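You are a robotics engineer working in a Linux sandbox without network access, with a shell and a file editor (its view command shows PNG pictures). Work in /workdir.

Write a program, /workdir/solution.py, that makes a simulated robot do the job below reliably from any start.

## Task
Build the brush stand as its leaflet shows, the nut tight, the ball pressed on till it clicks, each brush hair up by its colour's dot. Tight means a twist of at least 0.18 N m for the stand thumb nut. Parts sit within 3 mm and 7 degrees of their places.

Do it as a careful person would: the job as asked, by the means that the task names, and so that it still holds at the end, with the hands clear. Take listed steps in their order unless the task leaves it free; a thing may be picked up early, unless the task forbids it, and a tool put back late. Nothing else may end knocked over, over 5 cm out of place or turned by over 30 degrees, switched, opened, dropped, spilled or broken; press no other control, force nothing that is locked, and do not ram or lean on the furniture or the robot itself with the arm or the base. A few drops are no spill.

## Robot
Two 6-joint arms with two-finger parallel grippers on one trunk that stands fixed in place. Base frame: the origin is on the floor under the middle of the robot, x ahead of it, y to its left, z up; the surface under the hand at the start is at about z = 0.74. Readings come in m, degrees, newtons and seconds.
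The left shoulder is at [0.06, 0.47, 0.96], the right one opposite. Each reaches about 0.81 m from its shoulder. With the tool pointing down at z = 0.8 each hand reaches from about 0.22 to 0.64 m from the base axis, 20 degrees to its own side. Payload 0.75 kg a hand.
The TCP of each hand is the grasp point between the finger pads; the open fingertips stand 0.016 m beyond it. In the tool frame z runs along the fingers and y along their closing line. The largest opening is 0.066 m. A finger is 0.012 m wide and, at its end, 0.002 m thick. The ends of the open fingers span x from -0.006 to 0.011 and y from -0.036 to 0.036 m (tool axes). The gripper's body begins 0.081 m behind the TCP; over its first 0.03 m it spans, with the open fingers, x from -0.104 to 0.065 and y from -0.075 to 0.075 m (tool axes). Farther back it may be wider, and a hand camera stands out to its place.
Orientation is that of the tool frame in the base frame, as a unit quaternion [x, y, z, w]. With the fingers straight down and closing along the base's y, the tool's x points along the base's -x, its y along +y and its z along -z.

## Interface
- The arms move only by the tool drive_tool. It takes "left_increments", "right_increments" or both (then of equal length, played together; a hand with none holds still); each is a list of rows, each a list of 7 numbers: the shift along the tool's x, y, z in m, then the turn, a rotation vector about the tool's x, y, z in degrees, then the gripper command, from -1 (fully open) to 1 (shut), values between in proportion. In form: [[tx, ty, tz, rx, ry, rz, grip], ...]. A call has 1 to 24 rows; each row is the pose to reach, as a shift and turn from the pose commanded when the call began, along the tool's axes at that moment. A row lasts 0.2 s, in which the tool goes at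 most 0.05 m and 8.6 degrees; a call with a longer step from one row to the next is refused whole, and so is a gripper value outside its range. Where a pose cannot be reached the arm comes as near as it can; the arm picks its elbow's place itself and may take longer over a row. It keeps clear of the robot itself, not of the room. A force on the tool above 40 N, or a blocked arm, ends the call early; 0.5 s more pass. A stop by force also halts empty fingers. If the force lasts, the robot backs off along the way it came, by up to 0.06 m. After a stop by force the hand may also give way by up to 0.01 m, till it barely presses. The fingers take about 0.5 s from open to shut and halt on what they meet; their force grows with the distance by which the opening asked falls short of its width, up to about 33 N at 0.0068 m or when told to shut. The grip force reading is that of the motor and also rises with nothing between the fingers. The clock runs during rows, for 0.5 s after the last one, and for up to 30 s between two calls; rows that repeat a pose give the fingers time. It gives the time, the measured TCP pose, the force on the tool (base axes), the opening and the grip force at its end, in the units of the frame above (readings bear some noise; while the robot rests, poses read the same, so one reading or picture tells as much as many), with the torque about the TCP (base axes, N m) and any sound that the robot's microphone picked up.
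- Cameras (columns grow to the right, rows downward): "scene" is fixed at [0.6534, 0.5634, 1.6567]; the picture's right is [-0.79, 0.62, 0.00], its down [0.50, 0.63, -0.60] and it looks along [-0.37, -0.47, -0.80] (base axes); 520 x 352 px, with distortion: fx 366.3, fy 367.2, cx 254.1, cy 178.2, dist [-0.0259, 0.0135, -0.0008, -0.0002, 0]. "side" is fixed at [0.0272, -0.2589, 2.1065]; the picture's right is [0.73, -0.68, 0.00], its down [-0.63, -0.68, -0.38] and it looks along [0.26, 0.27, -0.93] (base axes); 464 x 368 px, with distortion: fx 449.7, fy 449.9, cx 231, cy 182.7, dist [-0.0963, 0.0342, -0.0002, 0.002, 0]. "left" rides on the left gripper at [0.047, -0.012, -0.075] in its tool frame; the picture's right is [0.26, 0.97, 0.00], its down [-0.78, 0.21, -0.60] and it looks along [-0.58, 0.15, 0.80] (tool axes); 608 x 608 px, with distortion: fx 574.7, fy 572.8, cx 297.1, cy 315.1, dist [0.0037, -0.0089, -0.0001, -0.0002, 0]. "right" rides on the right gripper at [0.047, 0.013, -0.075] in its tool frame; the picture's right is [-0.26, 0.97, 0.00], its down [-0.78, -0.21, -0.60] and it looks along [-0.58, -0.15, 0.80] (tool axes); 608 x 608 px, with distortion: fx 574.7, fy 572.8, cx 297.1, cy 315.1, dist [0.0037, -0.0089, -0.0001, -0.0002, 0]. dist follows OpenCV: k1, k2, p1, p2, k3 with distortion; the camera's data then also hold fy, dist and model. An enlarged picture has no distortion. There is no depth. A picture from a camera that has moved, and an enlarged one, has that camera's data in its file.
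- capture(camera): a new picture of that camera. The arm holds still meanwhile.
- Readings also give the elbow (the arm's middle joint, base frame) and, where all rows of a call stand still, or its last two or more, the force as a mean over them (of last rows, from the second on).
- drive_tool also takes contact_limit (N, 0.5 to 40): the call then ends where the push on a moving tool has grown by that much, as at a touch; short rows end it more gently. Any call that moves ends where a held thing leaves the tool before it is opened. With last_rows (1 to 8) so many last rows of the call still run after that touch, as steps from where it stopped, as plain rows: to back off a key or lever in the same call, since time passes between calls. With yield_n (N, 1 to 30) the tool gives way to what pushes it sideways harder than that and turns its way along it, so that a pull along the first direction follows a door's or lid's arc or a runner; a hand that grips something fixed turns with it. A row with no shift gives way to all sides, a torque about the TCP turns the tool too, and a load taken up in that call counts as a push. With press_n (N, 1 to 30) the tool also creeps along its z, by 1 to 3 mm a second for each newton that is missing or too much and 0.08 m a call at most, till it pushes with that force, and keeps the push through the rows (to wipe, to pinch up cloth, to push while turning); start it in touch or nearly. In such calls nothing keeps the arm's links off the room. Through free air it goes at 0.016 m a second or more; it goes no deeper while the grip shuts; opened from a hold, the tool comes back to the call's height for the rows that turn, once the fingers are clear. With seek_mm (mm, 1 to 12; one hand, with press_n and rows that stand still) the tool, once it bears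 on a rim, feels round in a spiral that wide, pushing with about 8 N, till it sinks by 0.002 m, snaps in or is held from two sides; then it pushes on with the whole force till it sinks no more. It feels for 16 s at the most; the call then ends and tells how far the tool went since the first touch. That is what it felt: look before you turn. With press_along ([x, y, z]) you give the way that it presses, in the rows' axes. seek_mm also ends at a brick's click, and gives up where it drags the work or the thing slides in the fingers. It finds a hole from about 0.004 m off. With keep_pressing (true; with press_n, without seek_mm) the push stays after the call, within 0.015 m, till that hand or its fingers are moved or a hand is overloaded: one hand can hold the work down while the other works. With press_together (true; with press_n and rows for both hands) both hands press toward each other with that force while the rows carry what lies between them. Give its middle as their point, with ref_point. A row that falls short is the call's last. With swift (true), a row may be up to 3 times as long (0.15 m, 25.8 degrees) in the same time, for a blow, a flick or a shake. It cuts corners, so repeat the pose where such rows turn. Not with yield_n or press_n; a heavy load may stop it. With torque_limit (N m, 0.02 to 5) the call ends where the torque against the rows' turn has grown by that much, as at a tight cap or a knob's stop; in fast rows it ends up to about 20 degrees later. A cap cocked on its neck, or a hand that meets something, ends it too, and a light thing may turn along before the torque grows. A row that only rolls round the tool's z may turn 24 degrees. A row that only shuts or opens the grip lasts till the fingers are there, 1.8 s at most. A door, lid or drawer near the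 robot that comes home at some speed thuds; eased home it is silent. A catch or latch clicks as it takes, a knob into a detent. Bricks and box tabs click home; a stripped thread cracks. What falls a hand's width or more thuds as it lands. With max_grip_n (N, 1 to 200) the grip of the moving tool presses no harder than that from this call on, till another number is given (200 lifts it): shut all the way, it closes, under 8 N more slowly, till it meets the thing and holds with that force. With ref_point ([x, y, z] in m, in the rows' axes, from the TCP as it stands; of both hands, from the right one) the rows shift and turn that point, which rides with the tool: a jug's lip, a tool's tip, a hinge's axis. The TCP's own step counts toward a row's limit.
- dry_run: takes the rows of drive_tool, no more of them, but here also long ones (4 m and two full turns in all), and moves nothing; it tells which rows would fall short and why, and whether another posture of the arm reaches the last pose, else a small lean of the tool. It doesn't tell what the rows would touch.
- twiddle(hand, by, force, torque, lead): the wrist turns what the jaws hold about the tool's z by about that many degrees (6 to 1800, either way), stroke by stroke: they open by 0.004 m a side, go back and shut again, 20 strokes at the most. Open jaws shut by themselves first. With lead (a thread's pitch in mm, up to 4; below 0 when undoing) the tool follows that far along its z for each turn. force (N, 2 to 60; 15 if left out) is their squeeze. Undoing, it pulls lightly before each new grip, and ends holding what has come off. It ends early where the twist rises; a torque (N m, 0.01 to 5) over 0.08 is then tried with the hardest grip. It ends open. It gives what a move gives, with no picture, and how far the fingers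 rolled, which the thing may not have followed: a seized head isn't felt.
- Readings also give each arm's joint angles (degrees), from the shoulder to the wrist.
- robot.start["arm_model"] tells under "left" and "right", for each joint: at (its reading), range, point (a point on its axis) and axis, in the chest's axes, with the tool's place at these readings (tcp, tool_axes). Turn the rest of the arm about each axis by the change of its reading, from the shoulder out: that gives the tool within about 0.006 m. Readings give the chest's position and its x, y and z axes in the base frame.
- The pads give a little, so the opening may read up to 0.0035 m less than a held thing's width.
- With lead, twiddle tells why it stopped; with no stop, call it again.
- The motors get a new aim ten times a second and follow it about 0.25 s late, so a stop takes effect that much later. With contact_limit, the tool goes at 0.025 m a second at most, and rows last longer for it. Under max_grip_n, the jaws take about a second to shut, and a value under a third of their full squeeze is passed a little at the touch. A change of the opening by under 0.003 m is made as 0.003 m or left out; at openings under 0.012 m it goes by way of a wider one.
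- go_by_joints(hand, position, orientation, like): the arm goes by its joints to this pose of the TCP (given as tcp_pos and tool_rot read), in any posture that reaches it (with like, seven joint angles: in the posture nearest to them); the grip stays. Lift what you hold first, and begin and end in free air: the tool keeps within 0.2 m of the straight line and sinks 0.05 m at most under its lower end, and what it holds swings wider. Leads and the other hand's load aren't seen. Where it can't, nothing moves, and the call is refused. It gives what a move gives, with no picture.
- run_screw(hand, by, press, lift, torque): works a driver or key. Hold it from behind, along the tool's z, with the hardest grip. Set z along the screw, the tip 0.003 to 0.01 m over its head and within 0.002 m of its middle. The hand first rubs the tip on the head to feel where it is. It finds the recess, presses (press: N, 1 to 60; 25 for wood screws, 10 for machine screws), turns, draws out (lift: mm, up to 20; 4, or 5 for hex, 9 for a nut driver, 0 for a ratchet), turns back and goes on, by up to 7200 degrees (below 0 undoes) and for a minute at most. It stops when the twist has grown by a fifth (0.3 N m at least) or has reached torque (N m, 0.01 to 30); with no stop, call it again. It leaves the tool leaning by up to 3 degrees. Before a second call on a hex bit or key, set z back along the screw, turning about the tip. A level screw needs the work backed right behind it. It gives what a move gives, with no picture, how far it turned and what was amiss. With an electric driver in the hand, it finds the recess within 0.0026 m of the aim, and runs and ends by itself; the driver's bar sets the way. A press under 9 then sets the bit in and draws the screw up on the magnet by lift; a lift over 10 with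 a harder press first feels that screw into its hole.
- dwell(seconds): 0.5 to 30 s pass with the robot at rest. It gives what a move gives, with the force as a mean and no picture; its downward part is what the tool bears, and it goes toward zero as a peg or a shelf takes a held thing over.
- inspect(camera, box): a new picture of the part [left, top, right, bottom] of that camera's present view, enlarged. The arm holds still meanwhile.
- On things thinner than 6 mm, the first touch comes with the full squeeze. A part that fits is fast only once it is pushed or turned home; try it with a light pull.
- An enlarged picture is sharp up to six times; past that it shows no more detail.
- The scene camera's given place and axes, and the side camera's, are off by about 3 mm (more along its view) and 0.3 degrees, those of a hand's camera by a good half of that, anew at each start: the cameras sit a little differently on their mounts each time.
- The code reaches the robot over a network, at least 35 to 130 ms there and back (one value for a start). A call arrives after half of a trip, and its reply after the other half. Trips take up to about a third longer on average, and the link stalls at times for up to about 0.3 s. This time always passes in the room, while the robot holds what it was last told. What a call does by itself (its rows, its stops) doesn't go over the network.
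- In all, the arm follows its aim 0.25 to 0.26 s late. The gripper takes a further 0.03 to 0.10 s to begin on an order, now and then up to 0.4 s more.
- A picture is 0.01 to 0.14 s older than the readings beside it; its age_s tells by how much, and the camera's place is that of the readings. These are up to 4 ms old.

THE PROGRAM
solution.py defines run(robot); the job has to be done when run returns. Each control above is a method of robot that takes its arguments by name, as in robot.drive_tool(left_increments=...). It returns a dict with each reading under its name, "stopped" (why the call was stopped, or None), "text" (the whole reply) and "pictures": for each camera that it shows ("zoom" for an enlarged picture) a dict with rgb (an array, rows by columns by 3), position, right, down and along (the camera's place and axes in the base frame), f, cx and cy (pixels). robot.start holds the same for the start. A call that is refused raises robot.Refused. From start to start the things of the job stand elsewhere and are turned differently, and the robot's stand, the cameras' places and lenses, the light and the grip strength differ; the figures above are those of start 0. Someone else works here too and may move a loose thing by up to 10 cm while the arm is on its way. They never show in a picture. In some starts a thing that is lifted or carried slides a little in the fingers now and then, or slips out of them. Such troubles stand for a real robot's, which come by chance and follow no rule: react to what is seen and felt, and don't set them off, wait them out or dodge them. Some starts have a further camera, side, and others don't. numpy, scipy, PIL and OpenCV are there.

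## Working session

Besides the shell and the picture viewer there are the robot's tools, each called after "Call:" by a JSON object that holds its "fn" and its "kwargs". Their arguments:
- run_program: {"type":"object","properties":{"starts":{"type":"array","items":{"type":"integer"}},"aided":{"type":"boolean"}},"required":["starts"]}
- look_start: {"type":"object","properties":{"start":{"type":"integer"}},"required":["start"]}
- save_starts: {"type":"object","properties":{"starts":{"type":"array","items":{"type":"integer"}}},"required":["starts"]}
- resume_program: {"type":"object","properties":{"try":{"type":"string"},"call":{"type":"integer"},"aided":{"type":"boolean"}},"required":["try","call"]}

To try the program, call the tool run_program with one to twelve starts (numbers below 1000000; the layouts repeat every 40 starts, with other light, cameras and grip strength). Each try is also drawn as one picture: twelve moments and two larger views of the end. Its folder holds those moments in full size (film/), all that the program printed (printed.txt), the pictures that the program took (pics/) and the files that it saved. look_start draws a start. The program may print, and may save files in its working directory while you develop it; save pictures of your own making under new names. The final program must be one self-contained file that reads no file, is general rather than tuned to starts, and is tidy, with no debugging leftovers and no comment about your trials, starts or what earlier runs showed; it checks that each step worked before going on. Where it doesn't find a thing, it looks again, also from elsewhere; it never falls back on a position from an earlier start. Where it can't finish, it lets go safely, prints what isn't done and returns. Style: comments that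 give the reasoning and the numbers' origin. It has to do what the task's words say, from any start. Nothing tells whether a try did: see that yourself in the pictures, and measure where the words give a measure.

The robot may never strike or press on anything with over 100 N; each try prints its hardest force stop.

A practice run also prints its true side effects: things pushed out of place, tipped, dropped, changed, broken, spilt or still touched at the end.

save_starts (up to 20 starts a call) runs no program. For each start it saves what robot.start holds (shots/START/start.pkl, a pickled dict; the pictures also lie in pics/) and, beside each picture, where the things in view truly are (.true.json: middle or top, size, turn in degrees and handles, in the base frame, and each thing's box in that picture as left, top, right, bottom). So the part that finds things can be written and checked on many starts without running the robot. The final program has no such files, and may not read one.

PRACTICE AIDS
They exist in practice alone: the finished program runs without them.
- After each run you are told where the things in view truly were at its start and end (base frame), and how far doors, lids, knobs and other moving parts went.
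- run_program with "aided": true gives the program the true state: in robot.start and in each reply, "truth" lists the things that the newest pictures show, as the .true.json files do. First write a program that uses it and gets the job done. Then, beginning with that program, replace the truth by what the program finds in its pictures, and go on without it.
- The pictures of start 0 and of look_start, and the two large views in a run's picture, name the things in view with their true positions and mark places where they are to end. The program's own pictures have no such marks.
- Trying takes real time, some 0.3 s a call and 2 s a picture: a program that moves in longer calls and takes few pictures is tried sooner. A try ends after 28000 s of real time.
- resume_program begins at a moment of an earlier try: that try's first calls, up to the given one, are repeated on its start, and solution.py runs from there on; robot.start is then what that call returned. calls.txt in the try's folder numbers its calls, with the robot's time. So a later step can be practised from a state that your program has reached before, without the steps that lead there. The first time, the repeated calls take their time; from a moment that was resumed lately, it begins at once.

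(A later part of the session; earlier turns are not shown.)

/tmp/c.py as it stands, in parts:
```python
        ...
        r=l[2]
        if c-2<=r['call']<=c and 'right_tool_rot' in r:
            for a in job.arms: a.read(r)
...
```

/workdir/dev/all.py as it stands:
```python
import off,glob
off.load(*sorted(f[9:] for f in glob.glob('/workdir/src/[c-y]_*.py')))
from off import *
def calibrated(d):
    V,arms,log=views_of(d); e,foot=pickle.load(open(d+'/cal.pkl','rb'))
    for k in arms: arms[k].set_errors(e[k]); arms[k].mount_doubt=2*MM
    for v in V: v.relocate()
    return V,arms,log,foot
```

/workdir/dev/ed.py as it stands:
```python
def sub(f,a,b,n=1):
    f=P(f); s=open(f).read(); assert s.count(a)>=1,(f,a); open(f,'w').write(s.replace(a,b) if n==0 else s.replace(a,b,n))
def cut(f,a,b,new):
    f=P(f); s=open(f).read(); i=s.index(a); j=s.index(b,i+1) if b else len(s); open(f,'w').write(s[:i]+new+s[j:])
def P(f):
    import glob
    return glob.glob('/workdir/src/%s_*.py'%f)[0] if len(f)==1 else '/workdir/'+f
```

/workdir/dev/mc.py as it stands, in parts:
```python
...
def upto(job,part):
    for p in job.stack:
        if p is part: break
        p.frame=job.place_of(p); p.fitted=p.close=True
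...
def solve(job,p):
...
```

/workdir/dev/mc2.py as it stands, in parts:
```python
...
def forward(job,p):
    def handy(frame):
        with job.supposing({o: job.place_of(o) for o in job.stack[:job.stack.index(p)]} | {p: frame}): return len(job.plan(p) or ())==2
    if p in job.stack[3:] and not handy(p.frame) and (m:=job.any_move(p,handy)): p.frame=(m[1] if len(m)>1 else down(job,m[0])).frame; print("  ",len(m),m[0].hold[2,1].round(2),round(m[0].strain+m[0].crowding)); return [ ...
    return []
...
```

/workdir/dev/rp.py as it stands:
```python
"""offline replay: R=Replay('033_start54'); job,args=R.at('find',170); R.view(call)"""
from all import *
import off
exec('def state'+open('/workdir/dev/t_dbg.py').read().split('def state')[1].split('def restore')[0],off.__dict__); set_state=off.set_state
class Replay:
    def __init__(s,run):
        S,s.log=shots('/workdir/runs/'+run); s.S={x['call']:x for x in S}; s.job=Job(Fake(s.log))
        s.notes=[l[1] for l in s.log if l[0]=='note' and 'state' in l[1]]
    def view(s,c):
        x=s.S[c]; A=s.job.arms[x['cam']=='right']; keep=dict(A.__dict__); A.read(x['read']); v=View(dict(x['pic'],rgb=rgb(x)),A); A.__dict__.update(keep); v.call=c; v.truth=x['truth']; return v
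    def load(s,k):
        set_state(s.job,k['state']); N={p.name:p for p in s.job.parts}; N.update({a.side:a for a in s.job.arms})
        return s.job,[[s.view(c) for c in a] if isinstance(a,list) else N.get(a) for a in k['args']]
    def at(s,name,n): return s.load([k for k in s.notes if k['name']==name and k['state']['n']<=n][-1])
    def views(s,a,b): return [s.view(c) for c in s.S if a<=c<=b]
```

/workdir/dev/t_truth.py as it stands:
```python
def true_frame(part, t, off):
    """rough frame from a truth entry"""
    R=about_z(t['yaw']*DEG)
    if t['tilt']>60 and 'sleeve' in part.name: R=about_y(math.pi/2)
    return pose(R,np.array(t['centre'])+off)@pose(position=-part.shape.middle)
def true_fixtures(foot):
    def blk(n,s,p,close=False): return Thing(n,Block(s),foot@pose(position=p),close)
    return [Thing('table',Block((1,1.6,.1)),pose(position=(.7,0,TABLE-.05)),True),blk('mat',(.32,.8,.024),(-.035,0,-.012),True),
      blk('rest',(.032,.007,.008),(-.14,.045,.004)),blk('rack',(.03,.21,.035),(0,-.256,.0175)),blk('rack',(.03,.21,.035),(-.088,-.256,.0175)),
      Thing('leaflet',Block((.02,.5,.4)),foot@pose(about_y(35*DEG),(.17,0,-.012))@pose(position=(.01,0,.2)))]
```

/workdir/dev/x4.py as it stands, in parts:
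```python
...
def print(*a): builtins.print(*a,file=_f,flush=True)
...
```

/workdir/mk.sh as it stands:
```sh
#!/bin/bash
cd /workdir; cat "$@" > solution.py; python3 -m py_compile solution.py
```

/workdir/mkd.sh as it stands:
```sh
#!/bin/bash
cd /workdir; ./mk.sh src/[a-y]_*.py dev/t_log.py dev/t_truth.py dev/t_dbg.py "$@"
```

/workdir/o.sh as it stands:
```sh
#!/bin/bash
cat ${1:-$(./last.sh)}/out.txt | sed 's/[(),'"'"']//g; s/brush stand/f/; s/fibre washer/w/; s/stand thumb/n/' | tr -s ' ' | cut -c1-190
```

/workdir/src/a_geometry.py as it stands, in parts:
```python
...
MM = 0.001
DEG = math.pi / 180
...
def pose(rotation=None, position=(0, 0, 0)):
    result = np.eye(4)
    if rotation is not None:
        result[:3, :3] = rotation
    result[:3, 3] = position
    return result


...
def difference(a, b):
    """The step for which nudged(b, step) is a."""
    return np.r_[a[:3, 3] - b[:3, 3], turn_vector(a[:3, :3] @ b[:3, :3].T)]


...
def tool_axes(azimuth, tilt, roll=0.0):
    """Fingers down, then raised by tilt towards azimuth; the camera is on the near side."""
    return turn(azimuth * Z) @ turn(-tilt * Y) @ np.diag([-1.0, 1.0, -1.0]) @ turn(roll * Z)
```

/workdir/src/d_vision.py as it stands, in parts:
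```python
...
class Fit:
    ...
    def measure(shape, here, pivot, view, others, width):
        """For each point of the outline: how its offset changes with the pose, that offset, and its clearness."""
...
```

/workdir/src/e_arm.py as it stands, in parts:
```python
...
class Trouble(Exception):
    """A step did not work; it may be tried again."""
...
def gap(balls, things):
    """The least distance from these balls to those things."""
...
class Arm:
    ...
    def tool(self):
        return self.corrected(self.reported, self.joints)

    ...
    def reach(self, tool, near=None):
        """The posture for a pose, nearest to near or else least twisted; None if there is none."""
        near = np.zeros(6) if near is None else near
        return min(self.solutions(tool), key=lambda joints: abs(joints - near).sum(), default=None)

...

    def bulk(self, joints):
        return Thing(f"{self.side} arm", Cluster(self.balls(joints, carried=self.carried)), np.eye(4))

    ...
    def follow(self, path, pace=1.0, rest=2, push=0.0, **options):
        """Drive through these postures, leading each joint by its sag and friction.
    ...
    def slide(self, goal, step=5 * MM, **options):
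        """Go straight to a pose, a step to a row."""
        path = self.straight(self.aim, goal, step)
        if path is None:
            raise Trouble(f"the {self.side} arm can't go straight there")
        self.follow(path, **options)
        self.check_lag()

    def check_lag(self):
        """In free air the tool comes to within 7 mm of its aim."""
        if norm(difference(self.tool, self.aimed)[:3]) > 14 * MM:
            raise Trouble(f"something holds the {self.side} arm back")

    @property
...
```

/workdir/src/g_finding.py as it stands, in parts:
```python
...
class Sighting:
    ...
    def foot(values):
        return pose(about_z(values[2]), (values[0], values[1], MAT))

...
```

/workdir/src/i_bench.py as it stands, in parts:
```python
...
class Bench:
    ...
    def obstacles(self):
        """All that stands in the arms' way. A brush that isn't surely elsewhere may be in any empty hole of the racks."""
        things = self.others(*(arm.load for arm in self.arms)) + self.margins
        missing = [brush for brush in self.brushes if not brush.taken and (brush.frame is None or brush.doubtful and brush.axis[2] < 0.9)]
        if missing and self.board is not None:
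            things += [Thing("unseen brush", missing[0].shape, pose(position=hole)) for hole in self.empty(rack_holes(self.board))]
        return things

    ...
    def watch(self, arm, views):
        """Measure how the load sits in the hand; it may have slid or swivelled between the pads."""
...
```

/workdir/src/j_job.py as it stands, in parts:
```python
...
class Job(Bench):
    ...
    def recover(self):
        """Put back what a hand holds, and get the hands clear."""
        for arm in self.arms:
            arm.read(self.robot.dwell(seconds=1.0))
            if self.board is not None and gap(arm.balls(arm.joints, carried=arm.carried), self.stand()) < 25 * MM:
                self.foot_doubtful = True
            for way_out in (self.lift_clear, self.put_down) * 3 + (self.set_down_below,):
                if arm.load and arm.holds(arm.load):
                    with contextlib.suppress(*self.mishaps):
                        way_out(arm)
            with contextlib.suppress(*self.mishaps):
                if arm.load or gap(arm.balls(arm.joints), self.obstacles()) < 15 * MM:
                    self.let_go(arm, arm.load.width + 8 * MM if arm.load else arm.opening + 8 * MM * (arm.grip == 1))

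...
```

```bash
cd /workdir; cat > /tmp/e.py <<'E'
from ed import *
sub('e','''    def bulk(self, joints):''','''    def body_room(self, joints):
        """How far the arm is from anything, leaving out the fingers, which are meant to touch."""
        balls = self.balls(joints)
        return gap(balls[balls[:, 3] > 0], self.obstacles())

    def bulk(self, joints):''')
sub('e','''            raise Trouble(f"the {self.side} arm can't go straight there")
        self.follow(path, **options)
        self.check_lag()
''','''            raise Trouble(f"the {self.side} arm can't go straight there")
        # A correction can lead out of the room that was planned. The balls overstate the body by about 4 mm.
        least, lag = min(self.body_room(self.joints) - 1 * MM, -4 * MM), self.joints - self.aim
        free = list(itertools.takewhile(lambda joints: self.body_room(joints + lag) > least, path))
        self.follow(free, **options)
        if len(free) < len(path):
            raise Trouble(f"there is no room for the {self.side} hand")
        self.check_lag()
''')
sub('j','''            with contextlib.suppress(*self.mishaps):
                if arm.load or gap(arm.balls(arm.joints), self.obstacles()) < 15 * MM:
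''','''            # Backing off frees the fingers, but for the rest of the hand it may well be the wrong way.
            balls = arm.balls(arm.joints)
            with contextlib.suppress(*self.mishaps):
                if arm.load or gap(balls[balls[:, 3] == 0], self.obstacles()) < 15 * MM:
''')
E
./py /tmp/e.py; cat dev/p1.py | head -40; cat dev/off.py | head -30; (timeout 560 ./py dev/mc3.py 'range(0,40,2)' > /tmp/n1.txt 2>&1 &); timeout 560 ./py dev/mc3.py 'range(1,40,2)' > /tmp/n2.txt 2>&1; cat /tmp/n1.txt /tmp/n2.txt | cut -c1-260
```

```text
from all import *
import off; off.load('dev/t_truth.py'); from off import *
def world(n):
    st=pickle.load(open(f'/workdir/shots/{n}/start.pkl','rb')); T={}
    for f in glob.glob(f'/workdir/shots/{n}/pics/*.true.json'):
        j=json.load(open(f)); j=j if isinstance(j,list) else j.get('things',j)
        for t in j: T[t['name']]=t
    t=T['brush stand foot']; foot=Thing('foot',foot_shape(),pose(about_z((t['yaw']+90)*DEG),(*t['centre'][:2],MAT)),True)
    P=stack_parts()+brush_parts()
    for p in P:
        t=[t for k,t in T.items() if p.name.replace(' brush','-handled') in k]
        if t: p.frame=true_frame(p,t[0],0)
    board=foot.frame@pose(position=(-.03,0,0))
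    for c,h in zip('yellow white red purple blue orange black green'.split(),rack_holes(board)): P[8+COLOURS.index(c)].frame=pose(position=h)
    fx=furniture()+board_fixtures(board)+true_fixtures(foot.frame)[-1:]
    class R: start=st; Refused=KeyError
    arms=[Arm(R,s,lambda:[foot,*fx,*[p for p in P if p.frame is not None]]) for s in('left','right')]
    arms[0].other,arms[1].other=arms[::-1]
    return arms,foot,P
if __name__=='__main__':
  for n in sys.argv[1:]:
    arms,foot,P=world(n); out=[]; t0=time.time()
    for p in P[:8]: p.frame=foot.frame@p.seat
    todo=sorted(P[8:],key=lambda b:-norm((foot.frame@b.seat)[:3,3]-arms[1].shoulder))
    while todo:
        for b in todo:
            r=best_move(stances(arms,b,[b.frame],b.slants),stances(arms,b,[shifted(foot.frame@b.seat,b.drop*Z)],b.slants))
            if r: break
        else: out.append('STUCK '+' '.join(b.name[:3] for b in todo)); break
        todo.remove(b); b.frame=foot.frame@b.seat; out.append('%s:%s%d/%.0f/%.0f'%(b.name[:3],r[0].arm.side[0],r[0].slant,max(s.strain for s in r),max(s.crowding for s in r)))
    print(n,'%.2f'%norm((foot.frame[:3,3]-arms[1].shoulder)[:2]),'%.0fs'%(time.time()-t0),*out,flush=True)
"""offline helpers: load(*src files) into this namespace; shots(run)"""
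import sys,pickle,glob,os,json,time
def load(*names):
    for n in names: exec(compile(open('/workdir/'+n).read(),n,'exec'),globals())
load('src/a_geometry.py','src/b_kinematics.py')
np.set_printoptions(precision=4,suppress=True,linewidth=190)
def shots(d):
    log=pickle.load(open(d+'/log.pkl','rb'))
    files=sorted((f for f in glob.glob(d+'/pics/*.png') if not os.path.basename(f).startswith('000_')),key=lambda f:int(os.path.basename(f).split('_')[0]))
    out=[];last=log[0][2];i=0;notes={}
    for n,k,r in log:
        if n=='note': notes=dict(notes,**k)
        elif n in('capture','inspect'):
            pic=dict(list(r['pictures'].values())[0]); pic['file']=files[i] if i<len(files) else None; i+=1
            out.append(dict(pic=pic,cam=k['camera'],read=last,truth=r.get('truth'),notes=notes,zoom=n=='inspect',call=r.get('call')))
        elif 'time_s' in r: last=r
    return out,log
def rgb(s): return cv2.imread(s['pic']['file'])[...,::-1].copy()
def sheet(ims,cols,out='/tmp/m1.png',size=None):
    if size: ims=[cv2.resize(i,(size,size*i.shape[0]//i.shape[1]),interpolation=cv2.INTER_AREA) for i in ims]
    ims=list(ims)+[0*ims[0]]*(-len(ims)%cols)
    cv2.imwrite(out,np.vstack([np.hstack(ims[i:i+cols]) for i in range(0,len(ims),cols)])[...,::-1])
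class Fake:
    Refused=KeyError
    def __init__(s,log): s.start=log[0][2]
    def note(s,**k): pass
def say(*a): print(*a)
def views_of(d):
    S,log=shots(d); arms={k:Arm(Fake(log),k,lambda:[]) for k in('left','right')}; V=[]
    for s in S:
0 19s bla:r55 whi:r45 pur:l55 red:r35 blu:r45 ora:r45 gre:r45 yel:r45
2 18s bla:l55 whi:r55(6,11) pur:l45 red:l55 blu:r55 ora:r55 gre:r45 yel:r45
4 15s bla:r45 whi:r35 pur:r45 red:r35 blu:r45 ora:r45 gre:r45 yel:r45
6 30s bla:l55 whi:r20H whi:l65 pur:l55 red:r30H red:l55 blu:r88 ora:r65 gre:r55 yel:r55
8 26s bla:l45 whi:r30H whi:l55 pur:l35 red:l35 blu:l65 ora:l45 gre:l45 yel:r88
10 21s bla:r55 whi:r30H whi:r55 pur:r78 red:r35 blu:r45 ora:r45 gre:r45 yel:r45
12 19s bla:r55 whi:r45 pur:l45 red:r35 blu:r45 ora:r45 gre:r45 yel:r45
14 27s bla:l78 whi:r30H whi:r65 pur:l65 red:r30H red:r65 blu:r65 ora:r65 gre:r55 yel:r55
16 19s bla:l55 whi:r55 pur:l45 red:l55 blu:r55 ora:r45 gre:r45 yel:r45
18 21s bla:l45 whi:r55(6,12) pur:l45 red:l55 blu:r55 ora:r55 gre:r45 yel:r45
20 31s bla:l65 whi:r30H whi:r65 pur:l55 red:r30H red:r55 blu:r45 ora:r45 gre:r45 yel:r45
22 18s bla:r45 whi:r45 pur:r45 red:r35 blu:r45 ora:r45 gre:r45 yel:r45
24 19s bla:r55 whi:r45 pur:l45 red:r35 blu:r45 ora:r45 gre:r45 yel:r45
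26 17s bla:r45 whi:r45(5,11) pur:r65 red:r35 blu:r45 ora:r45 gre:r45 yel:r45
28 23s bla:l45 whi:r30H whi:l65 pur:l45 red:l55 blu:r88 ora:l55 gre:l45 yel:r88
30 19s bla:l45 whi:r65 pur:l45 red:l55 blu:r55 ora:r45 gre:r45 yel:r45
32 31s bla:l55 whi:r30H whi:l65 pur:l55 red:r30H red:l55 blu:r88 ora:r65 gre:r55 yel:r55
34 22s bla:l45 whi:r30H whi:l65 pur:l45 red:l55 blu:l65 ora:l55 gre:l45 yel:r88
36 20s bla:r55 whi:r45 pur:l55 red:r35 blu:r45 ora:r45 gre:r45 yel:r45
38 19s bla:l55 whi:r55(6,11) pur:l45 red:l55 blu:r55 ora:r55 gre:r45 yel:r45
1 15s bla:r45 whi:r35 pur:r45 red:r35 blu:r45 ora:r45 gre:r45 yel:r45
3 17s bla:r45 whi:r45 pur:r45 red:r35 blu:r45 ora:r45 gre:r45 yel:r45
5 30s bla:l65 whi:r30H whi:r65 pur:l65 red:r30H red:r55 blu:r55 ora:r45 gre:r45 yel:r45
7 21s bla:r55 whi:r30H whi:r55 pur:r55 red:r35 blu:r45 ora:r45 gre:r45 yel:r45
9 18s bla:r55 whi:r45 pur:l45 red:r35 blu:r45 ora:r45 gre:r45 yel:r45
11 17s bla:r45 whi:r45 pur:r55 red:r35 blu:r45 ora:r45 gre:r45 yel:r45
13 31s bla:r65 whi:r30H whi:r65 pur:l65 red:r30H red:r55 blu:r45 ora:r45 gre:r45 yel:r45
15 31s bla:l65 whi:r30H whi:l65 pur:l45 red:r30H red:l55 blu:r55 ora:r55 gre:r55 yel:r55
17 17s bla:r45 whi:r35 pur:r45 red:r35 blu:r45 ora:r45 gre:r45 yel:r45
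19 18s bla:r45 whi:r45 pur:r45 red:r35 blu:r45 ora:r45 gre:r45 yel:r45
21 22s bla:l45 whi:r55 pur:l35 red:l35 blu:r65 ora:l45 gre:l45 yel:r45
23 33s bla:r65 whi:r30H whi:r65 red:r30H red:r55 pur:r55 ora:r55 blu:r55 yel:r45 gre:r55
25 26s bla:l78 whi:r30H whi:r65 pur:l65 red:r30H red:r65 blu:r88 ora:r65 gre:r55 yel:r55
27 20s bla:l45 whi:r65 pur:l35 red:r45 blu:r45 ora:r45 gre:r45 yel:r45
29 27s bla:l45 whi:r30H whi:l65 pur:l45 red:l55 blu:r55 ora:r55 gre:r45 yel:r45
31 24s bla:l45 whi:r30H whi:l65 pur:l45 red:l55 blu:r88 ora:l55 gre:l45 yel:r88
33 17s bla:r45 whi:r45 pur:r45 red:r35 blu:r45 ora:r45 gre:r45 yel:r45
35 14s whi:r35 bla:r45 red:r35 pur:r45 ora:r45 blu:r45 yel:r45 gre:r45
37 20s bla:r45 whi:r45 pur:l55 red:r35 blu:r45 ora:r45 gre:r45 yel:r45
39 19s bla:r55 whi:r45 pur:l45 red:r35 blu:r45 ora:r45 gre:r45 yel:r45
```

```bash
cd /workdir; cat dev/lay.py | head -30; cat > /tmp/f.py <<'E'
from rp import *
import mc2
from mc import upto,solve
for run in sys.argv[1:]:
    R=Replay(run); job,_=R.at('plan',86); t=time.time()
    for a in job.arms: a.unlucky=[]; a.joints=a.aim=a.reach(pose(tool_axes(0,0),a.shoulder+(.2,0,.12)))
    p=job.ball; at=((p.middle-job.foot.frame[:3,3])/MM).round(); r=mc2.forward(job,p); upto(job,p); r+=solve(job,p); print(run,at,*r,'%.0fs'%(time.time()-t),flush=True)
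E
(timeout 500 ./py /tmp/f.py 060_start4020 060_start4025 054_start247 > /tmp/n1.txt 2>&1 &); timeout 500 ./py dev/mc2.py 'range(40)' '[0,1,2,3,4,5,6]' > /tmp/n2.txt 2>&1; cat /tmp/n1.txt /tmp/n2.txt | cut -c1-200
```

```text
"""latest surveyed state of each layout -> /workdir/dev/lay.pkl"""
import glob,pickle,numpy as np,gc
L={}
for f in sorted(glob.glob('/workdir/runs/0[4-9]*_start*/log.pkl')+glob.glob('/workdir/runs/03[3-9]_start*/log.pkl')):
    run=f.split('/')[-2]; log=pickle.load(open(f,'rb'))
    N=[l[1] for l in log if l[0]=='note' and 'state' in l[1]]
    if not N or N[0]['name']!='survey': continue
    k=[k for k in N if k['name'] in('plan','fit')]
    if k: L[int(run.split('start')[1])%40]=(run,k[0]['name'],k[0]['state']['n'],[None if p['frame'] is None else (p['frame'][:2,3]-k[0]['state']['foot'][:2,3]).round(3).tolist() for p in k[0]['state']['parts'][:8]],k[0]['state']['foot'][:2,3].round(3))
    del log,N; gc.collect()
pickle.dump(L,open('/workdir/dev/lay.pkl','wb'))
for n in sorted(L): print(n,L[n][0],L[n][4],'short',L[n][3][1],'long',L[n][3][3],'ball',L[n][3][7])
060_start4020 [-151. -194.   10.] l35>0 2s
060_start4025 [ -42. -184.   10.] [pur] pur:l70>0 r0s>0 l35>0 145s
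054_start247 [ -92. -131.    8.] r35s>0 6s
2 long s [0.246 0.091 0.751] lean 90 l-50>0 l25>0 19s
7 short  [ 0.608 -0.179  0.759] lean 0 r10>0 l48>0 4s
   1 -0.02 9
7 long s [ 0.674 -0.115  0.752] lean 90 fwd r55>0 19s
9 short  [0.27  0.231 0.751] lean 90 l110>90 l55>0 34s
   1 0.16 1
10 long s [0.663 0.083 0.751] lean 90 fwd l45>0 19s
11 short  [0.607 0.167 0.751] lean 90 l50s@0>0 r48>0 8s
12 short  [ 0.608 -0.01   0.747] lean 0 [lon] lon:l30>0 LAST-15/10 l43s@5>0 l48>0 99s
   1 0.05 2
19 long s [0.617 0.026 0.751] lean 90 fwd l55>0 22s
25 long s [ 0.582 -0.06   0.769] lean 0 r-30>0 l35>0 6s
26 short  [ 0.623 -0.102  0.759] lean 0 r30>0 r48>0 3s
28 short  [ 0.598 -0.033  0.759] lean 0 LAST4/7 l55s@3>0 l48>0 16s
```

```bash
cd /workdir; cat dev/full.py; ./mkd.sh dev/full.py
```

```text
def main(robot):
    job=Job(robot); job.build(); say('UNDONE',job.undone()); print(len(job.undone()),'undone')
```

Call:
{"fn": "run_program", "kwargs": {"starts": [4020,4025,3014], "aided": true}}

```text
start 4020: the program ran to its end; ended at 2381 s after 1361 calls; force stops 0; side effects: none; picture: runs/064_start4020/film.png
truly, at the start (base frame, m): brush stand foot middle [0.505, 0.061, 0.825], turned -90.0 degrees; drip dish middle [0.4, 0.236, 0.76], turned -90.0 degrees; short sleeve middle [0.559, 0.181, 0.759], turned 139.0 degrees; socket disc middle [0.416, 0.451, 0.763], turned 30.0 degrees; long sleeve middle [0.61, 0.127, 0.769], turned 38.0 degrees; guide disc middle [0.584, 0.327, 0.761], turned -133.0 degrees; fibre washer middle [0.365, 0.106, 0.761], turned -90.0 degrees; red-handled brush middle [0.507, -0.166, 0.847], turned -90.0 degrees; orange-handled brush middle [0.417, -0.224, 0.847], turned -90.0 degrees; yellow-handled brush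 middle [0.504, -0.278, 0.847], turned -90.0 degrees; green-handled brush middle [0.417, -0.112, 0.847], turned -90.0 degrees; blue-handled brush middle [0.417, -0.276, 0.847], turned -90.0 degrees; purple-handled brush middle [0.507, -0.112, 0.847], turned -90.0 degrees; black-handled brush middle [0.417, -0.168, 0.847], turned -90.0 degrees; white-handled brush middle [0.505, -0.222, 0.847], turned -90.0 degrees; stand thumb nut middle [0.38, 0.008, 0.759], turned 25.0 degrees
truly, at the end (base frame, m): brush stand foot middle [0.504, 0.062, 0.825], turned -90.0 degrees; drip dish middle [0.504, 0.062, 0.774], turned -91.0 degrees; short sleeve middle [0.504, 0.061, 0.789], turned 137.0 degrees; socket disc middle [0.504, 0.062, 0.807], turned -91.0 degrees; long sleeve middle [0.504, 0.061, 0.835], turned 27.0 degrees; guide disc middle [0.504, 0.061, 0.861], turned -90.0 degrees; fibre washer middle [0.504, 0.062, 0.871], turned -155.0 degrees; red-handled brush middle [0.54, 0.046, 0.893], turned -114.0 degrees; orange-handled brush middle [0.519, 0.025, 0.893], turned -20.0 degrees; yellow-handled brush middle [0.489, 0.024, 0.893], turned -142.0 degrees; green-handled brush middle [0.467, 0.046, 0.893], turned -150.0 degrees; blue-handled brush middle [0.467, 0.077, 0.893], turned -34.0 degrees; purple-handled brush middle [0.489, 0.098, 0.893], turned -151.0 degrees; black-handled brush middle [0.519, 0.099, 0.893], turned -100.0 degrees; white-handled brush middle [0.541, 0.076, 0.893], turned -24.0 degrees; stand thumb nut middle [0.504, 0.062, 0.88], turned -55.0 degrees
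The nut took a twist of 0.26 N m.
Trouble: there is no room for the right hand
0 undone

start 4025: the program ran to its end; ended at 2403 s after 1409 calls; force stops 0; side effects: none; picture: runs/064_start4025/film.png
truly, at the start (base frame, m): brush stand foot middle [0.565, 0.06, 0.825], turned -90.0 degrees; drip dish middle [0.46, 0.235, 0.76], turned -90.0 degrees; short sleeve middle [0.556, 0.396, 0.759], turned -153.0 degrees; socket disc middle [0.451, 0.441, 0.763], turned 101.0 degrees; long sleeve middle [0.582, -0.06, 0.769], turned 31.0 degrees; guide disc middle [0.667, 0.259, 0.761], turned -123.0 degrees; fibre washer middle [0.425, 0.105, 0.761], turned -90.0 degrees; red-handled brush middle [0.567, -0.168, 0.847], turned -90.0 degrees; orange-handled brush middle [0.477, -0.225, 0.847], turned -90.0 degrees; yellow-handled brush middle [0.564, -0.279, 0.847], turned -90.0 degrees; green-handled brush middle [0.477, -0.113, 0.847], turned -90.0 degrees; blue-handled brush middle [0.477, -0.277, 0.847], turned -90.0 degrees; purple-handled brush middle [0.567, -0.113, 0.847], turned -90.0 degrees; black-handled brush middle [0.477, -0.169, 0.847], turned -90.0 degrees; white-handled brush middle [0.565, -0.223, 0.847], turned -90.0 degrees; stand thumb nut middle [0.425, 0.04, 0.759], turned -90.0 degrees
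truly, at the end (base frame, m): brush stand foot middle [0.564, 0.06, 0.825], turned -91.0 degrees; drip dish middle [0.564, 0.06, 0.774], turned -180.0 degrees; short sleeve middle [0.564, 0.059, 0.789], turned 125.0 degrees; socket disc middle [0.564, 0.06, 0.807], turned -1.0 degrees; long sleeve middle [0.565, 0.06, 0.835], turned 29.0 degrees; guide disc middle [0.564, 0.06, 0.861], turned 179.0 degrees; fibre washer middle [0.564, 0.06, 0.871], turned -145.0 degrees; red-handled brush middle [0.601, 0.043, 0.894], turned -29.0 degrees; orange-handled brush middle [0.579, 0.023, 0.894], turned -40.0 degrees; yellow-handled brush middle [0.548, 0.023, 0.894], turned -120.0 degrees; green-handled brush middle [0.527, 0.045, 0.893], turned -30.0 degrees; blue-handled brush middle [0.527, 0.076, 0.893], turned -61.0 degrees; purple-handled brush middle [0.549, 0.097, 0.893], turned -21.0 degrees; black-handled brush middle [0.58, 0.097, 0.893], turned -72.0 degrees; white-handled brush middle [0.601, 0.075, 0.893], turned -23.0 degrees; stand thumb nut middle [0.564, 0.06, 0.88], turned -138.0 degrees
Trouble: something holds the right arm back
The nut took a twist of 0.25 N m.
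0 undone

start 3014: the program ran to its end; ended at 2387 s after 1376 calls; force stops 0; side effects: none; picture: runs/064_start3014/film.png
truly, at the start (base frame, m): brush stand foot middle [0.565, 0.054, 0.825], turned -89.0 degrees; drip dish middle [0.457, 0.227, 0.76], turned -89.0 degrees; short sleeve middle [0.531, -0.058, 0.759], turned 27.0 degrees; socket disc middle [0.492, 0.46, 0.762], turned -134.0 degrees; long sleeve middle [0.639, 0.161, 0.769], turned -134.0 degrees; guide disc middle [0.627, 0.305, 0.761], turned 38.0 degrees; fibre washer middle [0.424, 0.097, 0.761], turned -89.0 degrees; red-handled brush middle [0.572, -0.172, 0.847], turned -89.0 degrees; orange-handled brush middle [0.483, -0.232, 0.847], turned -89.0 degrees; yellow-handled brush middle [0.572, -0.284, 0.847], turned -89.0 degrees; green-handled brush middle [0.48, -0.12, 0.847], turned -89.0 degrees; blue-handled brush middle [0.484, -0.284, 0.847], turned -89.0 degrees; purple-handled brush middle [0.57, -0.118, 0.847], turned -89.0 degrees; black-handled brush middle [0.481, -0.176, 0.847], turned -89.0 degrees; white-handled brush middle [0.571, -0.229, 0.847], turned -89.0 degrees; stand thumb nut middle [0.425, 0.032, 0.759], turned -89.0 degrees
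truly, at the end (base frame, m): brush stand foot middle [0.566, 0.054, 0.825], turned -89.0 degrees; drip dish middle [0.566, 0.054, 0.774], turned -89.0 degrees; short sleeve middle [0.565, 0.054, 0.789], turned 46.0 degrees; socket disc middle [0.566, 0.054, 0.807], turned 90.0 degrees; long sleeve middle [0.566, 0.054, 0.835], turned -144.0 degrees; guide disc middle [0.566, 0.054, 0.861], turned 0.0 degrees; fibre washer middle [0.565, 0.054, 0.871], turned -157.0 degrees; red-handled brush middle [0.603, 0.039, 0.893], turned -25.0 degrees; orange-handled brush middle [0.581, 0.018, 0.893], turned -39.0 degrees; yellow-handled brush middle [0.55, 0.017, 0.893], turned -119.0 degrees; green-handled brush middle [0.528, 0.039, 0.894], turned -130.0 degrees; blue-handled brush middle [0.528, 0.069, 0.894], turned -139.0 degrees; purple-handled brush middle [0.551, 0.091, 0.893], turned -51.0 degrees; black-handled brush middle [0.581, 0.091, 0.893], turned -79.0 degrees; white-handled brush middle [0.603, 0.07, 0.893], turned -29.0 degrees; stand thumb nut middle [0.566, 0.054, 0.88], turned -137.0 degrees
The nut took a twist of 0.25 N m.
0 undone
```

```bash
cd /workdir; cp solution_v2.py solution.py; cat bad.sh; for d in runs/064_*; do echo $d; grep -n "TROUBLE\|STOPPED\|REFUSED\|LAST\|NO PLAN\|EXCEP" $d/out.txt | cut -c1-170; done
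```

```text
#!/bin/bash
for d in "$@"; do echo "== $d"; ./o.sh $d | grep -E "TROUBLE|NO PLAN|EXCEP|REFUSED|missing \[[a-z]|False|HALT" | cut -c1-120 | uniq -f1; done
runs/064_start3014
runs/064_start4020
7:[77] NO PLAN ball cpu 15
9:[85] NO PLAN ball cpu 15
216:[807] NO PLAN ball cpu 14
222:[807] NO PLAN ball cpu 14
237:[864] TROUBLE in approach : there is no room for the right hand [0.77, 0.77]
269:[967] NO PLAN white brush cpu 0
runs/064_start4025
7:[77] PLAN LAST RESORT ball right askew 0.13 strain 0.8 crowd 3.6 cpu 24
9:[86] PLAN LAST RESORT ball right askew -0.02 strain 1.0 crowd 3.1 cpu 25
10:[88] TROUBLE in travel : something holds the right arm back []
12:[91] NO PLAN ball cpu 34
14:[99] NO PLAN ball cpu 34
217:[805] NO PLAN ball cpu 36
220:[805] PLAN LAST RESORT ball right askew 0.00 strain 0.8 crowd 2.6 cpu 23
221:[805] NO PLAN ball cpu 36
```

```bash
cd /workdir; sed -i "s/^for run,c,side in .*/for run,c,side in eval(sys.argv[1]):/; s/c-2<=r\['call'\]<=c /c-5<=r['call']<=c+4 /" /tmp/c.py; ./py /tmp/c.py "(('064_start4020',864,1),('064_start4025',88,1))"; sed -n 214,250p runs/064_start4020/out.txt | cut -c1-120; sed -n 215,240p runs/064_start4025/out.txt | cut -c1-120
```

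```text
== 064_start4020 864 [('pick', 857), ('approach', 857), ('measure', 860), ('measure', 863)] None
859 [39. 52. 63. -4. 30.  6.] [581. -65. 812.] op 48 [(17.4, 'red brush', [-1, -1, -180]), (34.8, 'green brush', -1), (36.7, 'ball', [2, 23, 16])]
861 [39. 52. 63. -4. 29.  6.] [581. -65. 811.] op 38 [(17.0, 'red brush', [0, 0, -180]), (33.7, 'green brush', -1), (33.8, 'ball', [8, 18, 16])]
862 [38. 59. 54.  3. 31. -6.] [597. -55. 786.] op 38 [(3.5, 'red brush', -5), (9.2, 'ball', [3, -18, 16]), (15.6, 'board', [9, -21, 16])]
864 [38. 61. 51.  5. 32. -9.] [601. -52. 779.] op 38 [(-2.9, 'red brush', -5), (7.0, 'ball', [8, 19, 16]), (10.0, 'board', [8, 21, 16])]
865 [38. 61. 51.  5. 32. -9.] [601. -52. 779.] op 38 [(-2.9, 'red brush', -5), (7.0, 'ball', [8, 19, 16]), (10.0, 'board', [8, 21, 16])]
866 [38. 61. 51.  5. 32. -9.] [601. -52. 779.] op 38 [(-2.9, 'red brush', -5), (7.0, 'ball', [8, 19, 16]), (10.0, 'board', [8, 21, 16])]
867 [ 37.  51.  64.   6.  30. -10.] [580. -70. 814.] op 38 [(2.5, 'red brush', [0, 0, -180]), (38.2, 'ball', [2, -19, 16]), (43.6, 'black brush', -5)]
868 [ 37.  51.  64.   6.  30. -11.] [580. -69. 814.] op 66 [(2.0, 'red brush', [0, 0, -180]), (42.9, 'black brush', -5), (43.9, 'board', [9, -36, 16])]
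== 064_start4025 88 [('confirm', 77), ('plan', 86), ('pick', 86), ('approach', 86)] None
83 [  -4.   34.   84.   44.   74. -116.] [ 531. -363.  883.] op 66 [(64.1, 'yellow brush', [-3, -36, 16]), (66.5, 'plinth', -16), (75.5, 'blue brush', [-3, 36, 16])]
85 [39. 17. 97.  0. 50.  4.] [ 429. -173.  916.] op 66 [(25.0, 'orange brush', [-17, -50, -31]), (34.0, 'black brush', [-9, -33, -5]), (57.8, 'blue brush', [7, -64, -86])]
87 [39. 17. 97. -0. 50.  5.] [ 429. -172.  916.] op 48 [(32.5, 'black brush', [-9, -25, -5]), (33.7, 'orange brush', [-17, -41, -31]), (57.9, 'blue brush', [7, -64, -86])]
88 [36. 58. 37.  2. 84. 56.] [ 533. -115.  847.] op 48 [(2.3, 'purple brush', [-11, 16, -86]), (7.9, 'black brush', [7, -64, -86]), (8.6, 'green brush', [54, 13, -82])]
89 [36. 58. 37.  2. 84. 56.] [ 533. -115.  847.] op 48 [(2.3, 'purple brush', [-11, 16, -86]), (7.9, 'black brush', [7, -64, -86]), (8.6, 'green brush', [54, 13, -82])]
90 [36. 58. 37.  2. 84. 56.] [ 533. -115.  847.] op 48 [(2.3, 'purple brush', [-11, 16, -86]), (7.9, 'black brush', [7, -64, -86]), (8.6, 'green brush', [54, 13, -82])]
91 [36. 58. 33.  2. 91. 57.] [ 527. -123.  866.] op 48 [(6.6, 'purple brush', [-24, 26, -55]), (6.8, 'black brush', [30, -49, -55]), (8.3, 'green brush', [54, 13, -82])]
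92 [36. 58. 33.  2. 91. 57.] [ 527. -123.  866.] op 66 [(-0.8, 'black brush', [30, -58, -55]), (7.4, 'purple brush', [-11, 16, -86]), (8.1, 'green brush', [54, 13, -82])]
[798] DONE true_up
[807]  confirm ball True 0.67 lean 0 at [102, -106, 11] cpu 4
[807] NO PLAN ball cpu 14
[807] PLAN ball right slant 45   strain 0.8 0.0 crowd 0.0 0.1  cpu 0
[807] PLAN ball right slant 45   strain 0.4 0.0 crowd 0.3 0.1  cpu 0
[807] PLAN ball right slant 45   strain 0.8 0.0 crowd 0.2 0.1  cpu 0
[807] PLAN ball right slant 35   strain 0.7 0.9 crowd 0.0 0.3  cpu 0
[807] PLAN ball right slant 35   strain 1.3 0.9 crowd 2.2 0.3  cpu 0
[807] NO PLAN ball cpu 14
[812]   measure 1.00/72 err [-0.9, 0.0, -0.0] lean 2/T178 h -47.0
[815]   measure 1.00/151 err [-1.0, 0.2, -0.0] lean 2/T178 h -47.0
[818]   picked 8.6 [33.0]
[823]   watch 1.00/118  [-0.4 -0.3  0.6] [ 0.1 -0.4 -0.1] err [0.2, 0.3, 0.6] lean 1/T180
[823]   stand 0.62/506 [-0.4 -0.2 -0.7]
[833]   home_in 5 [-0.1  0.2  1.2]
[835]   watch 0.99/137  [-0.   0.1 -0.3] [-0.   0.1  0. ] err [0.0, 0.1, 0.3] lean 0/T180
[835]   stand 0.62/504 [-0.4 -0.1 -0.7]
[843]   lower True 8 calls -1.4 [ 52.  -22.6]
[847]   measure 0.99/174 err [-0.3, -0.2, 0.8] lean 0/T180 h -0.2
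[857]  confirm ball True 0.72 lean 0 at [102, -106, 11] cpu 3
[857] PLAN ball right slant 35   strain 0.6 0.9 crowd 1.3 0.3  cpu 0
[860]   measure 0.78/99 lean 0 at [102, -106, 10] h -137.2
[863]   measure 0.77/199 lean 0 at [102, -106, 10] h -137.4
[864] TROUBLE in approach : there is no room for the right hand [0.77, 0.77]
[867] DONE recover
[875]  confirm ball True 0.75 lean 0 at [102, -106, 11] cpu 3
[875] PLAN ball right slant 35   strain 1.4 0.9 crowd 2.0 0.3  cpu 0
[880]   measure 0.71/100 lean 0 at [103, -106, 10] h -137.2
[883]   measure 0.69/200 lean 0 at [102, -106, 10] h -137.1
[886]   picked 22.2 [32.9]
[890]   watch 0.91/58  [-0.3  0.6 -0.7] [-0.1  0.6  0.8] lean 1 at [0, 0, 183]
[890]   stand 0.55/161 [-0.6 -0.  -0.1]
[902]   home_in 6 [-0.5  0.4 -1.3]
[903]   watch 0.86/58  [ 0.3 -0.4 -0.3] [-0.1 -0.5  0.5] lean 1 at [0, -1, 160]
[903]   stand 0.77/281 [-0.6 -0.4 -0.6]
[906]   wiggle
[906]   lower True 3 calls 0.7 [0.7 0.7]
[795] DONE true_up
[805]  confirm ball True 0.77 lean 0 at [-41, -184, 11] cpu 5
[805] NO PLAN ball cpu 36
[805] PLAN ball right slant 10   strain 0.1 0.0 crowd 0.7 0.0 HALT [ 0.416 -0.088] lean 0 cpu 3
[805] PLAN ball right slant 0   strain 0.8 0.1 crowd 0.4 0.0 HALT [ 0.416 -0.088] lean 0 cpu 2
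[805] PLAN LAST RESORT ball right askew 0.00 strain 0.8 crowd 2.6 cpu 23
[805] NO PLAN ball cpu 36
[810]   measure 1.00/70 err [0.4, 0.0, 0.0] lean 2/T177 h -46.9
[813]   measure 1.00/143 err [0.4, 0.2, -0.0] lean 2/T177 h -47.0
[816]   picked 9.0 [26.9]
[822]   watch 0.93/144  [-0.6  0.9  0.6] [-0.2 -0.3  0.5] err [0.3, 0.9, -0.8] lean 1/T179
[822]   stand 0.74/642 [ 0.1  1.  -0.6]
[826]   home_in 2 [ 0.1  0.6 -0.3]
[828]   watch 0.91/158  [ 0.   0.  -0.2] [-0.   0.1  0. ] err [0.0, 0.3, -0.3] lean 0/T180
[828]   stand 0.74/637 [ 0.1  1.  -0.6]
[836]   lower True 8 calls -2.2 [ 29.2 -74.3]
[840]   measure 0.98/180 err [-0.0, -0.1, -0.7] lean 2/T178 h -0.7
[851]  confirm ball True 0.75 lean 0 at [-41, -184, 11] cpu 4
[851] PLAN ball right slant 0 shallow  strain 0.8 0.1 crowd 3.0 0.0 HALT [ 0.416 -0.088] lean 0 cpu 2
[855]   measure 0.91/90 lean 0 at [-41, -183, 11] h -136.3
[858]   measure 0.90/180 lean 0 at [-41, -184, 11] h -136.0
[862]   picked 22.5 [26.7]
[865]   watch 0.86/57  [-1.4 -0.3  0.5] [ 0.3 -6.8  0.1] lean 8 at [-152, -147, 38]
[869]   home_in 2 [-1.2 -0.7 -1.1]
[870]   watch 0.85/54  [0.3 0.1 0.3] [0.1 2.8 0. ] lean 3 at [-148, -149, 14]
[872]   home_in 1 [ 1.7 -0.6 -0.4]
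```

```bash
cd /workdir; sed -n '/^class Fit/,$p' src/d_vision.py; cat > /tmp/g.py <<'E'
from rp import *
for run in sys.argv[1:]:
    R=Replay(run); out=[]
    for k in R.notes:
        if k['name']=='measure' and k['args'][0] in('ball','short sleeve','long sleeve','washer'):
            job,a=R.load(k); p=a[0]; f=p.frame.copy()
            try: job.measure(p,a[1],8*MM if len(a[1])==1 else 2*MM)
            except Trouble: continue
            d=difference(p.frame,f); out.append('%s %.1f(%s)'%(p.name[:4],d[3:]@p.axis/DEG,','.join('%.1f'%x for x in d[:3]/MM)))
        if k['name']=='watch':
            job,a=R.load(k); A=a[0]; p=A.load
            if p.keyed or p.slender: continue
            f=A.tool@A.in_hand
            try: job.watch(A,a[1])
            except Trouble: continue
            out.append('W%s %.1f'%(p.name[:4],difference(p.frame,f)[3:]@p.axis/DEG))
    print(run,*out,sep='; ')
E
./py /tmp/g.py 064_start4020 064_start4025 054_start265
```

```text
class Fit:
    """A shape's pose fitted to the edges in one or more views.

    doubt is the guess's standard deviation: three shifts and three turns
    along the given axes, about the given pivot in the shape. support tells
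    what share of the visible outline lies on an edge.

    Each view may show the shape shifted a little; slips are the shifts to begin
    with. Along the line of sight that is because the radius is known only to
    0.15 mm. Across it, the readings are good to 0.2 mm, and the calibration to
    0.4 mm more for each 0.1 m that a camera is away from the middle of all.
    """

    def __init__(self, shape, guess, views, doubt, others=(), axes=None, pivot=None, reach=6, slips=0):
        pivot = shape.middle if pivot is None else pivot
        spin = np.kron(np.eye(2), np.eye(3) if axes is None else axes)
        sights = np.array([apply(guess, shape.middle) - view.eye for view in views])
        slips, slack = slips + 0 * sights, 0.2 * MM + 0.004 * norm(sights.std(0))
        prior = block_diag(spin @ np.diag(np.asarray(doubt, float) ** -2) @ spin.T,
                           *(np.linalg.inv(slack ** 2 * np.eye(3) + np.outer(depth, depth)) for depth in sights * 0.15 * MM / shape.radius))
        start = here = guess @ pose(position=pivot)
        for width in (reach, reach, 0.7 * reach, 0.5 * reach, 0.35 * reach, 2, 2, 2):
            width = max(2, round(width))
            slopes, offsets, clearness = zip(*(self.measure(shape, shifted(here, slip), pivot, view, others, width)
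                                               for view, slip in zip(views, slips)))
            slopes = np.c_[np.vstack(slopes), block_diag(*(slope[:, :3] for slope in slopes))]
            offsets, clearness = np.concatenate(offsets), np.concatenate(clearness)
            moved, step = np.r_[difference(here, start), slips.ravel()], np.zeros(len(prior))
            for tolerance in (0.7 * width, 0.45 * width, 0.3 * width):
                misses = offsets - slopes @ step
                # An edge point is good to about half a pixel.
                weights = clearness / (1 + (misses / tolerance) ** 2) ** 2 / 0.5 ** 2
                information = slopes.T @ (slopes * weights[:, None]) + prior
                step = np.linalg.solve(information, slopes.T @ (weights * offsets) - prior @ moved)
            here, slips = nudged(here, step[:6]), slips + step[6:].reshape(-1, 3)
        self.frame, self.covariance = here @ pose(position=-pivot), np.linalg.inv(information)[:6, :6]
        self.count, self.slip = len(offsets), np.linalg.norm(np.cross(slips, unit(sights)), axis=1).max() / slack
        self.hits = float((np.minimum(2 * clearness, 1) * (abs(offsets - slopes @ step) < 1.0)).sum())
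        self.support = self.hits / max(self.count, 20)

    @staticmethod
    def measure(shape, here, pivot, view, others, width):
        """For each point of the outline: how its offset changes with the pose, that offset, and its clearness."""
        points, pixels, normals = view.outline(shape, here @ pose(position=-pivot), others)
        if not len(points):
            return np.zeros((0, 6)), np.zeros(0), np.zeros(0)
        depth = (points - view.eye) @ view.frame[:3, 2]
        local = np.c_[normals * view.focal, -(normals * (pixels - view.centre)).sum(1)] / depth[:, None]
        slope = local @ view.frame[:3, :3].T
        offsets, clearness = edge_offsets(view, pixels, normals, width)
        return np.c_[slope, np.cross(points - here[:3, 3], slope)], np.where(clearness > 0, offsets, 0), clearness


064_start4020; shor 0.0(-0.0,-0.1,-0.2); shor -0.0(-0.0,0.0,0.2); Wshor 0.0; Wshor -0.0; shor -0.0(1.1,-0.3,-0.1); long -0.0(0.1,0.2,0.0); long 0.0(0.0,-0.0,-0.1); Wlong 0.6; Wlong 0.1; long 0.4(0.2,-0.6,-0.0); wash 0.0(-0.2,0.2,0.0); wash -0.0(-0.1,-0.0,0.1); Wwash 0.2; Wwash -0.0; wash 0.0(0.2,0.5,-0.3); Wthum -0.3; Wthum -0.0; ball 5.1(0.2,-0.1,-0.2); ball 3.4(0.1,0.2,-0.2); ball 1.8(0.9,0.2,-0.2); ball -5.5(-0.2,0.0,0.1); Wball -0.6; Wball -0.4; ball 1.2(-1.0,-0.9,0.0); ball 1.9(-1.1,0.5,-0.3)
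064_start4025; shor -0.0(-0.0,0.1,-0.3); shor -0.0(-0.0,-0.0,0.1); Wshor 0.1; Wshor -0.0; shor -0.0(0.2,0.0,-0.0); long -0.0(-0.1,-0.6,-0.2); long -0.0(0.1,0.0,-0.1); Wlong 0.1; Wlong -0.1; long 0.1(-0.1,0.3,0.0); long -0.0(0.5,-0.1,0.0); long -0.0(0.0,0.1,-0.1); Wlong 0.1; Wlong -0.0; long 0.0(0.3,-0.3,-0.0); wash 0.0(0.1,-0.2,-0.1); wash 0.0(-0.0,0.0,0.0); Wwash -0.2; Wwash -0.0; wash -0.2(0.2,0.0,-0.2); Wthum 0.3; Wthum -0.1; ball -3.4(0.2,0.0,0.7); ball -0.4(0.2,-0.1,0.3); Wball -0.1; Wball -0.0; Wball -0.3; Wball 0.6; ball -0.3(-0.4,0.4,-1.4); ball -2.2(0.6,1.1,0.7); ball -2.3(-0.2,0.2,0.1); Wball -0.1; Wball 1.0; Wball -0.1; ball -0.5(-0.1,0.7,0.7); ball 0.4(-1.4,1.5,-0.1)
054_start265; shor 0.0(-0.3,-0.0,-0.7); shor -0.0(0.0,0.1,-0.0); Wshor 0.0; Wshor 0.1; shor -0.0(0.4,-0.1,-0.2); long -0.0(0.1,-0.2,-0.2); long 0.0(0.1,-0.0,-0.1); Wlong -0.1; Wlong -0.3; long 0.0(1.3,-0.6,-1.1); long -0.0(0.5,-0.1,-0.2); long 0.0(0.1,-0.1,-0.1); Wlong -0.2; Wlong -0.0; long -0.2(0.2,-0.0,-0.4); wash 0.0(0.1,-0.3,-0.2); wash 0.0(0.1,0.1,-0.2); Wwash -0.1; Wwash -0.1; wash -0.2(-0.1,0.9,-1.1); Wthum 1.0; Wthum -0.1; Wthum 0.0; ball -2.1(0.4,-0.3,0.9); ball -0.3(0.1,0.2,-0.5); Wball 0.2; Wball -0.4; Wball -0.8; ball -0.7(-1.2,-0.3,0.0); ball -1.8(-0.0,0.8,0.2); ball -1.6(-0.1,0.1,0.0); Wball -0.6; Wball -0.3; Wball -0.7; ball 1.7(-0.9,0.8,0.3); ball 2.3(-1.7,0.3,-0.2)
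```

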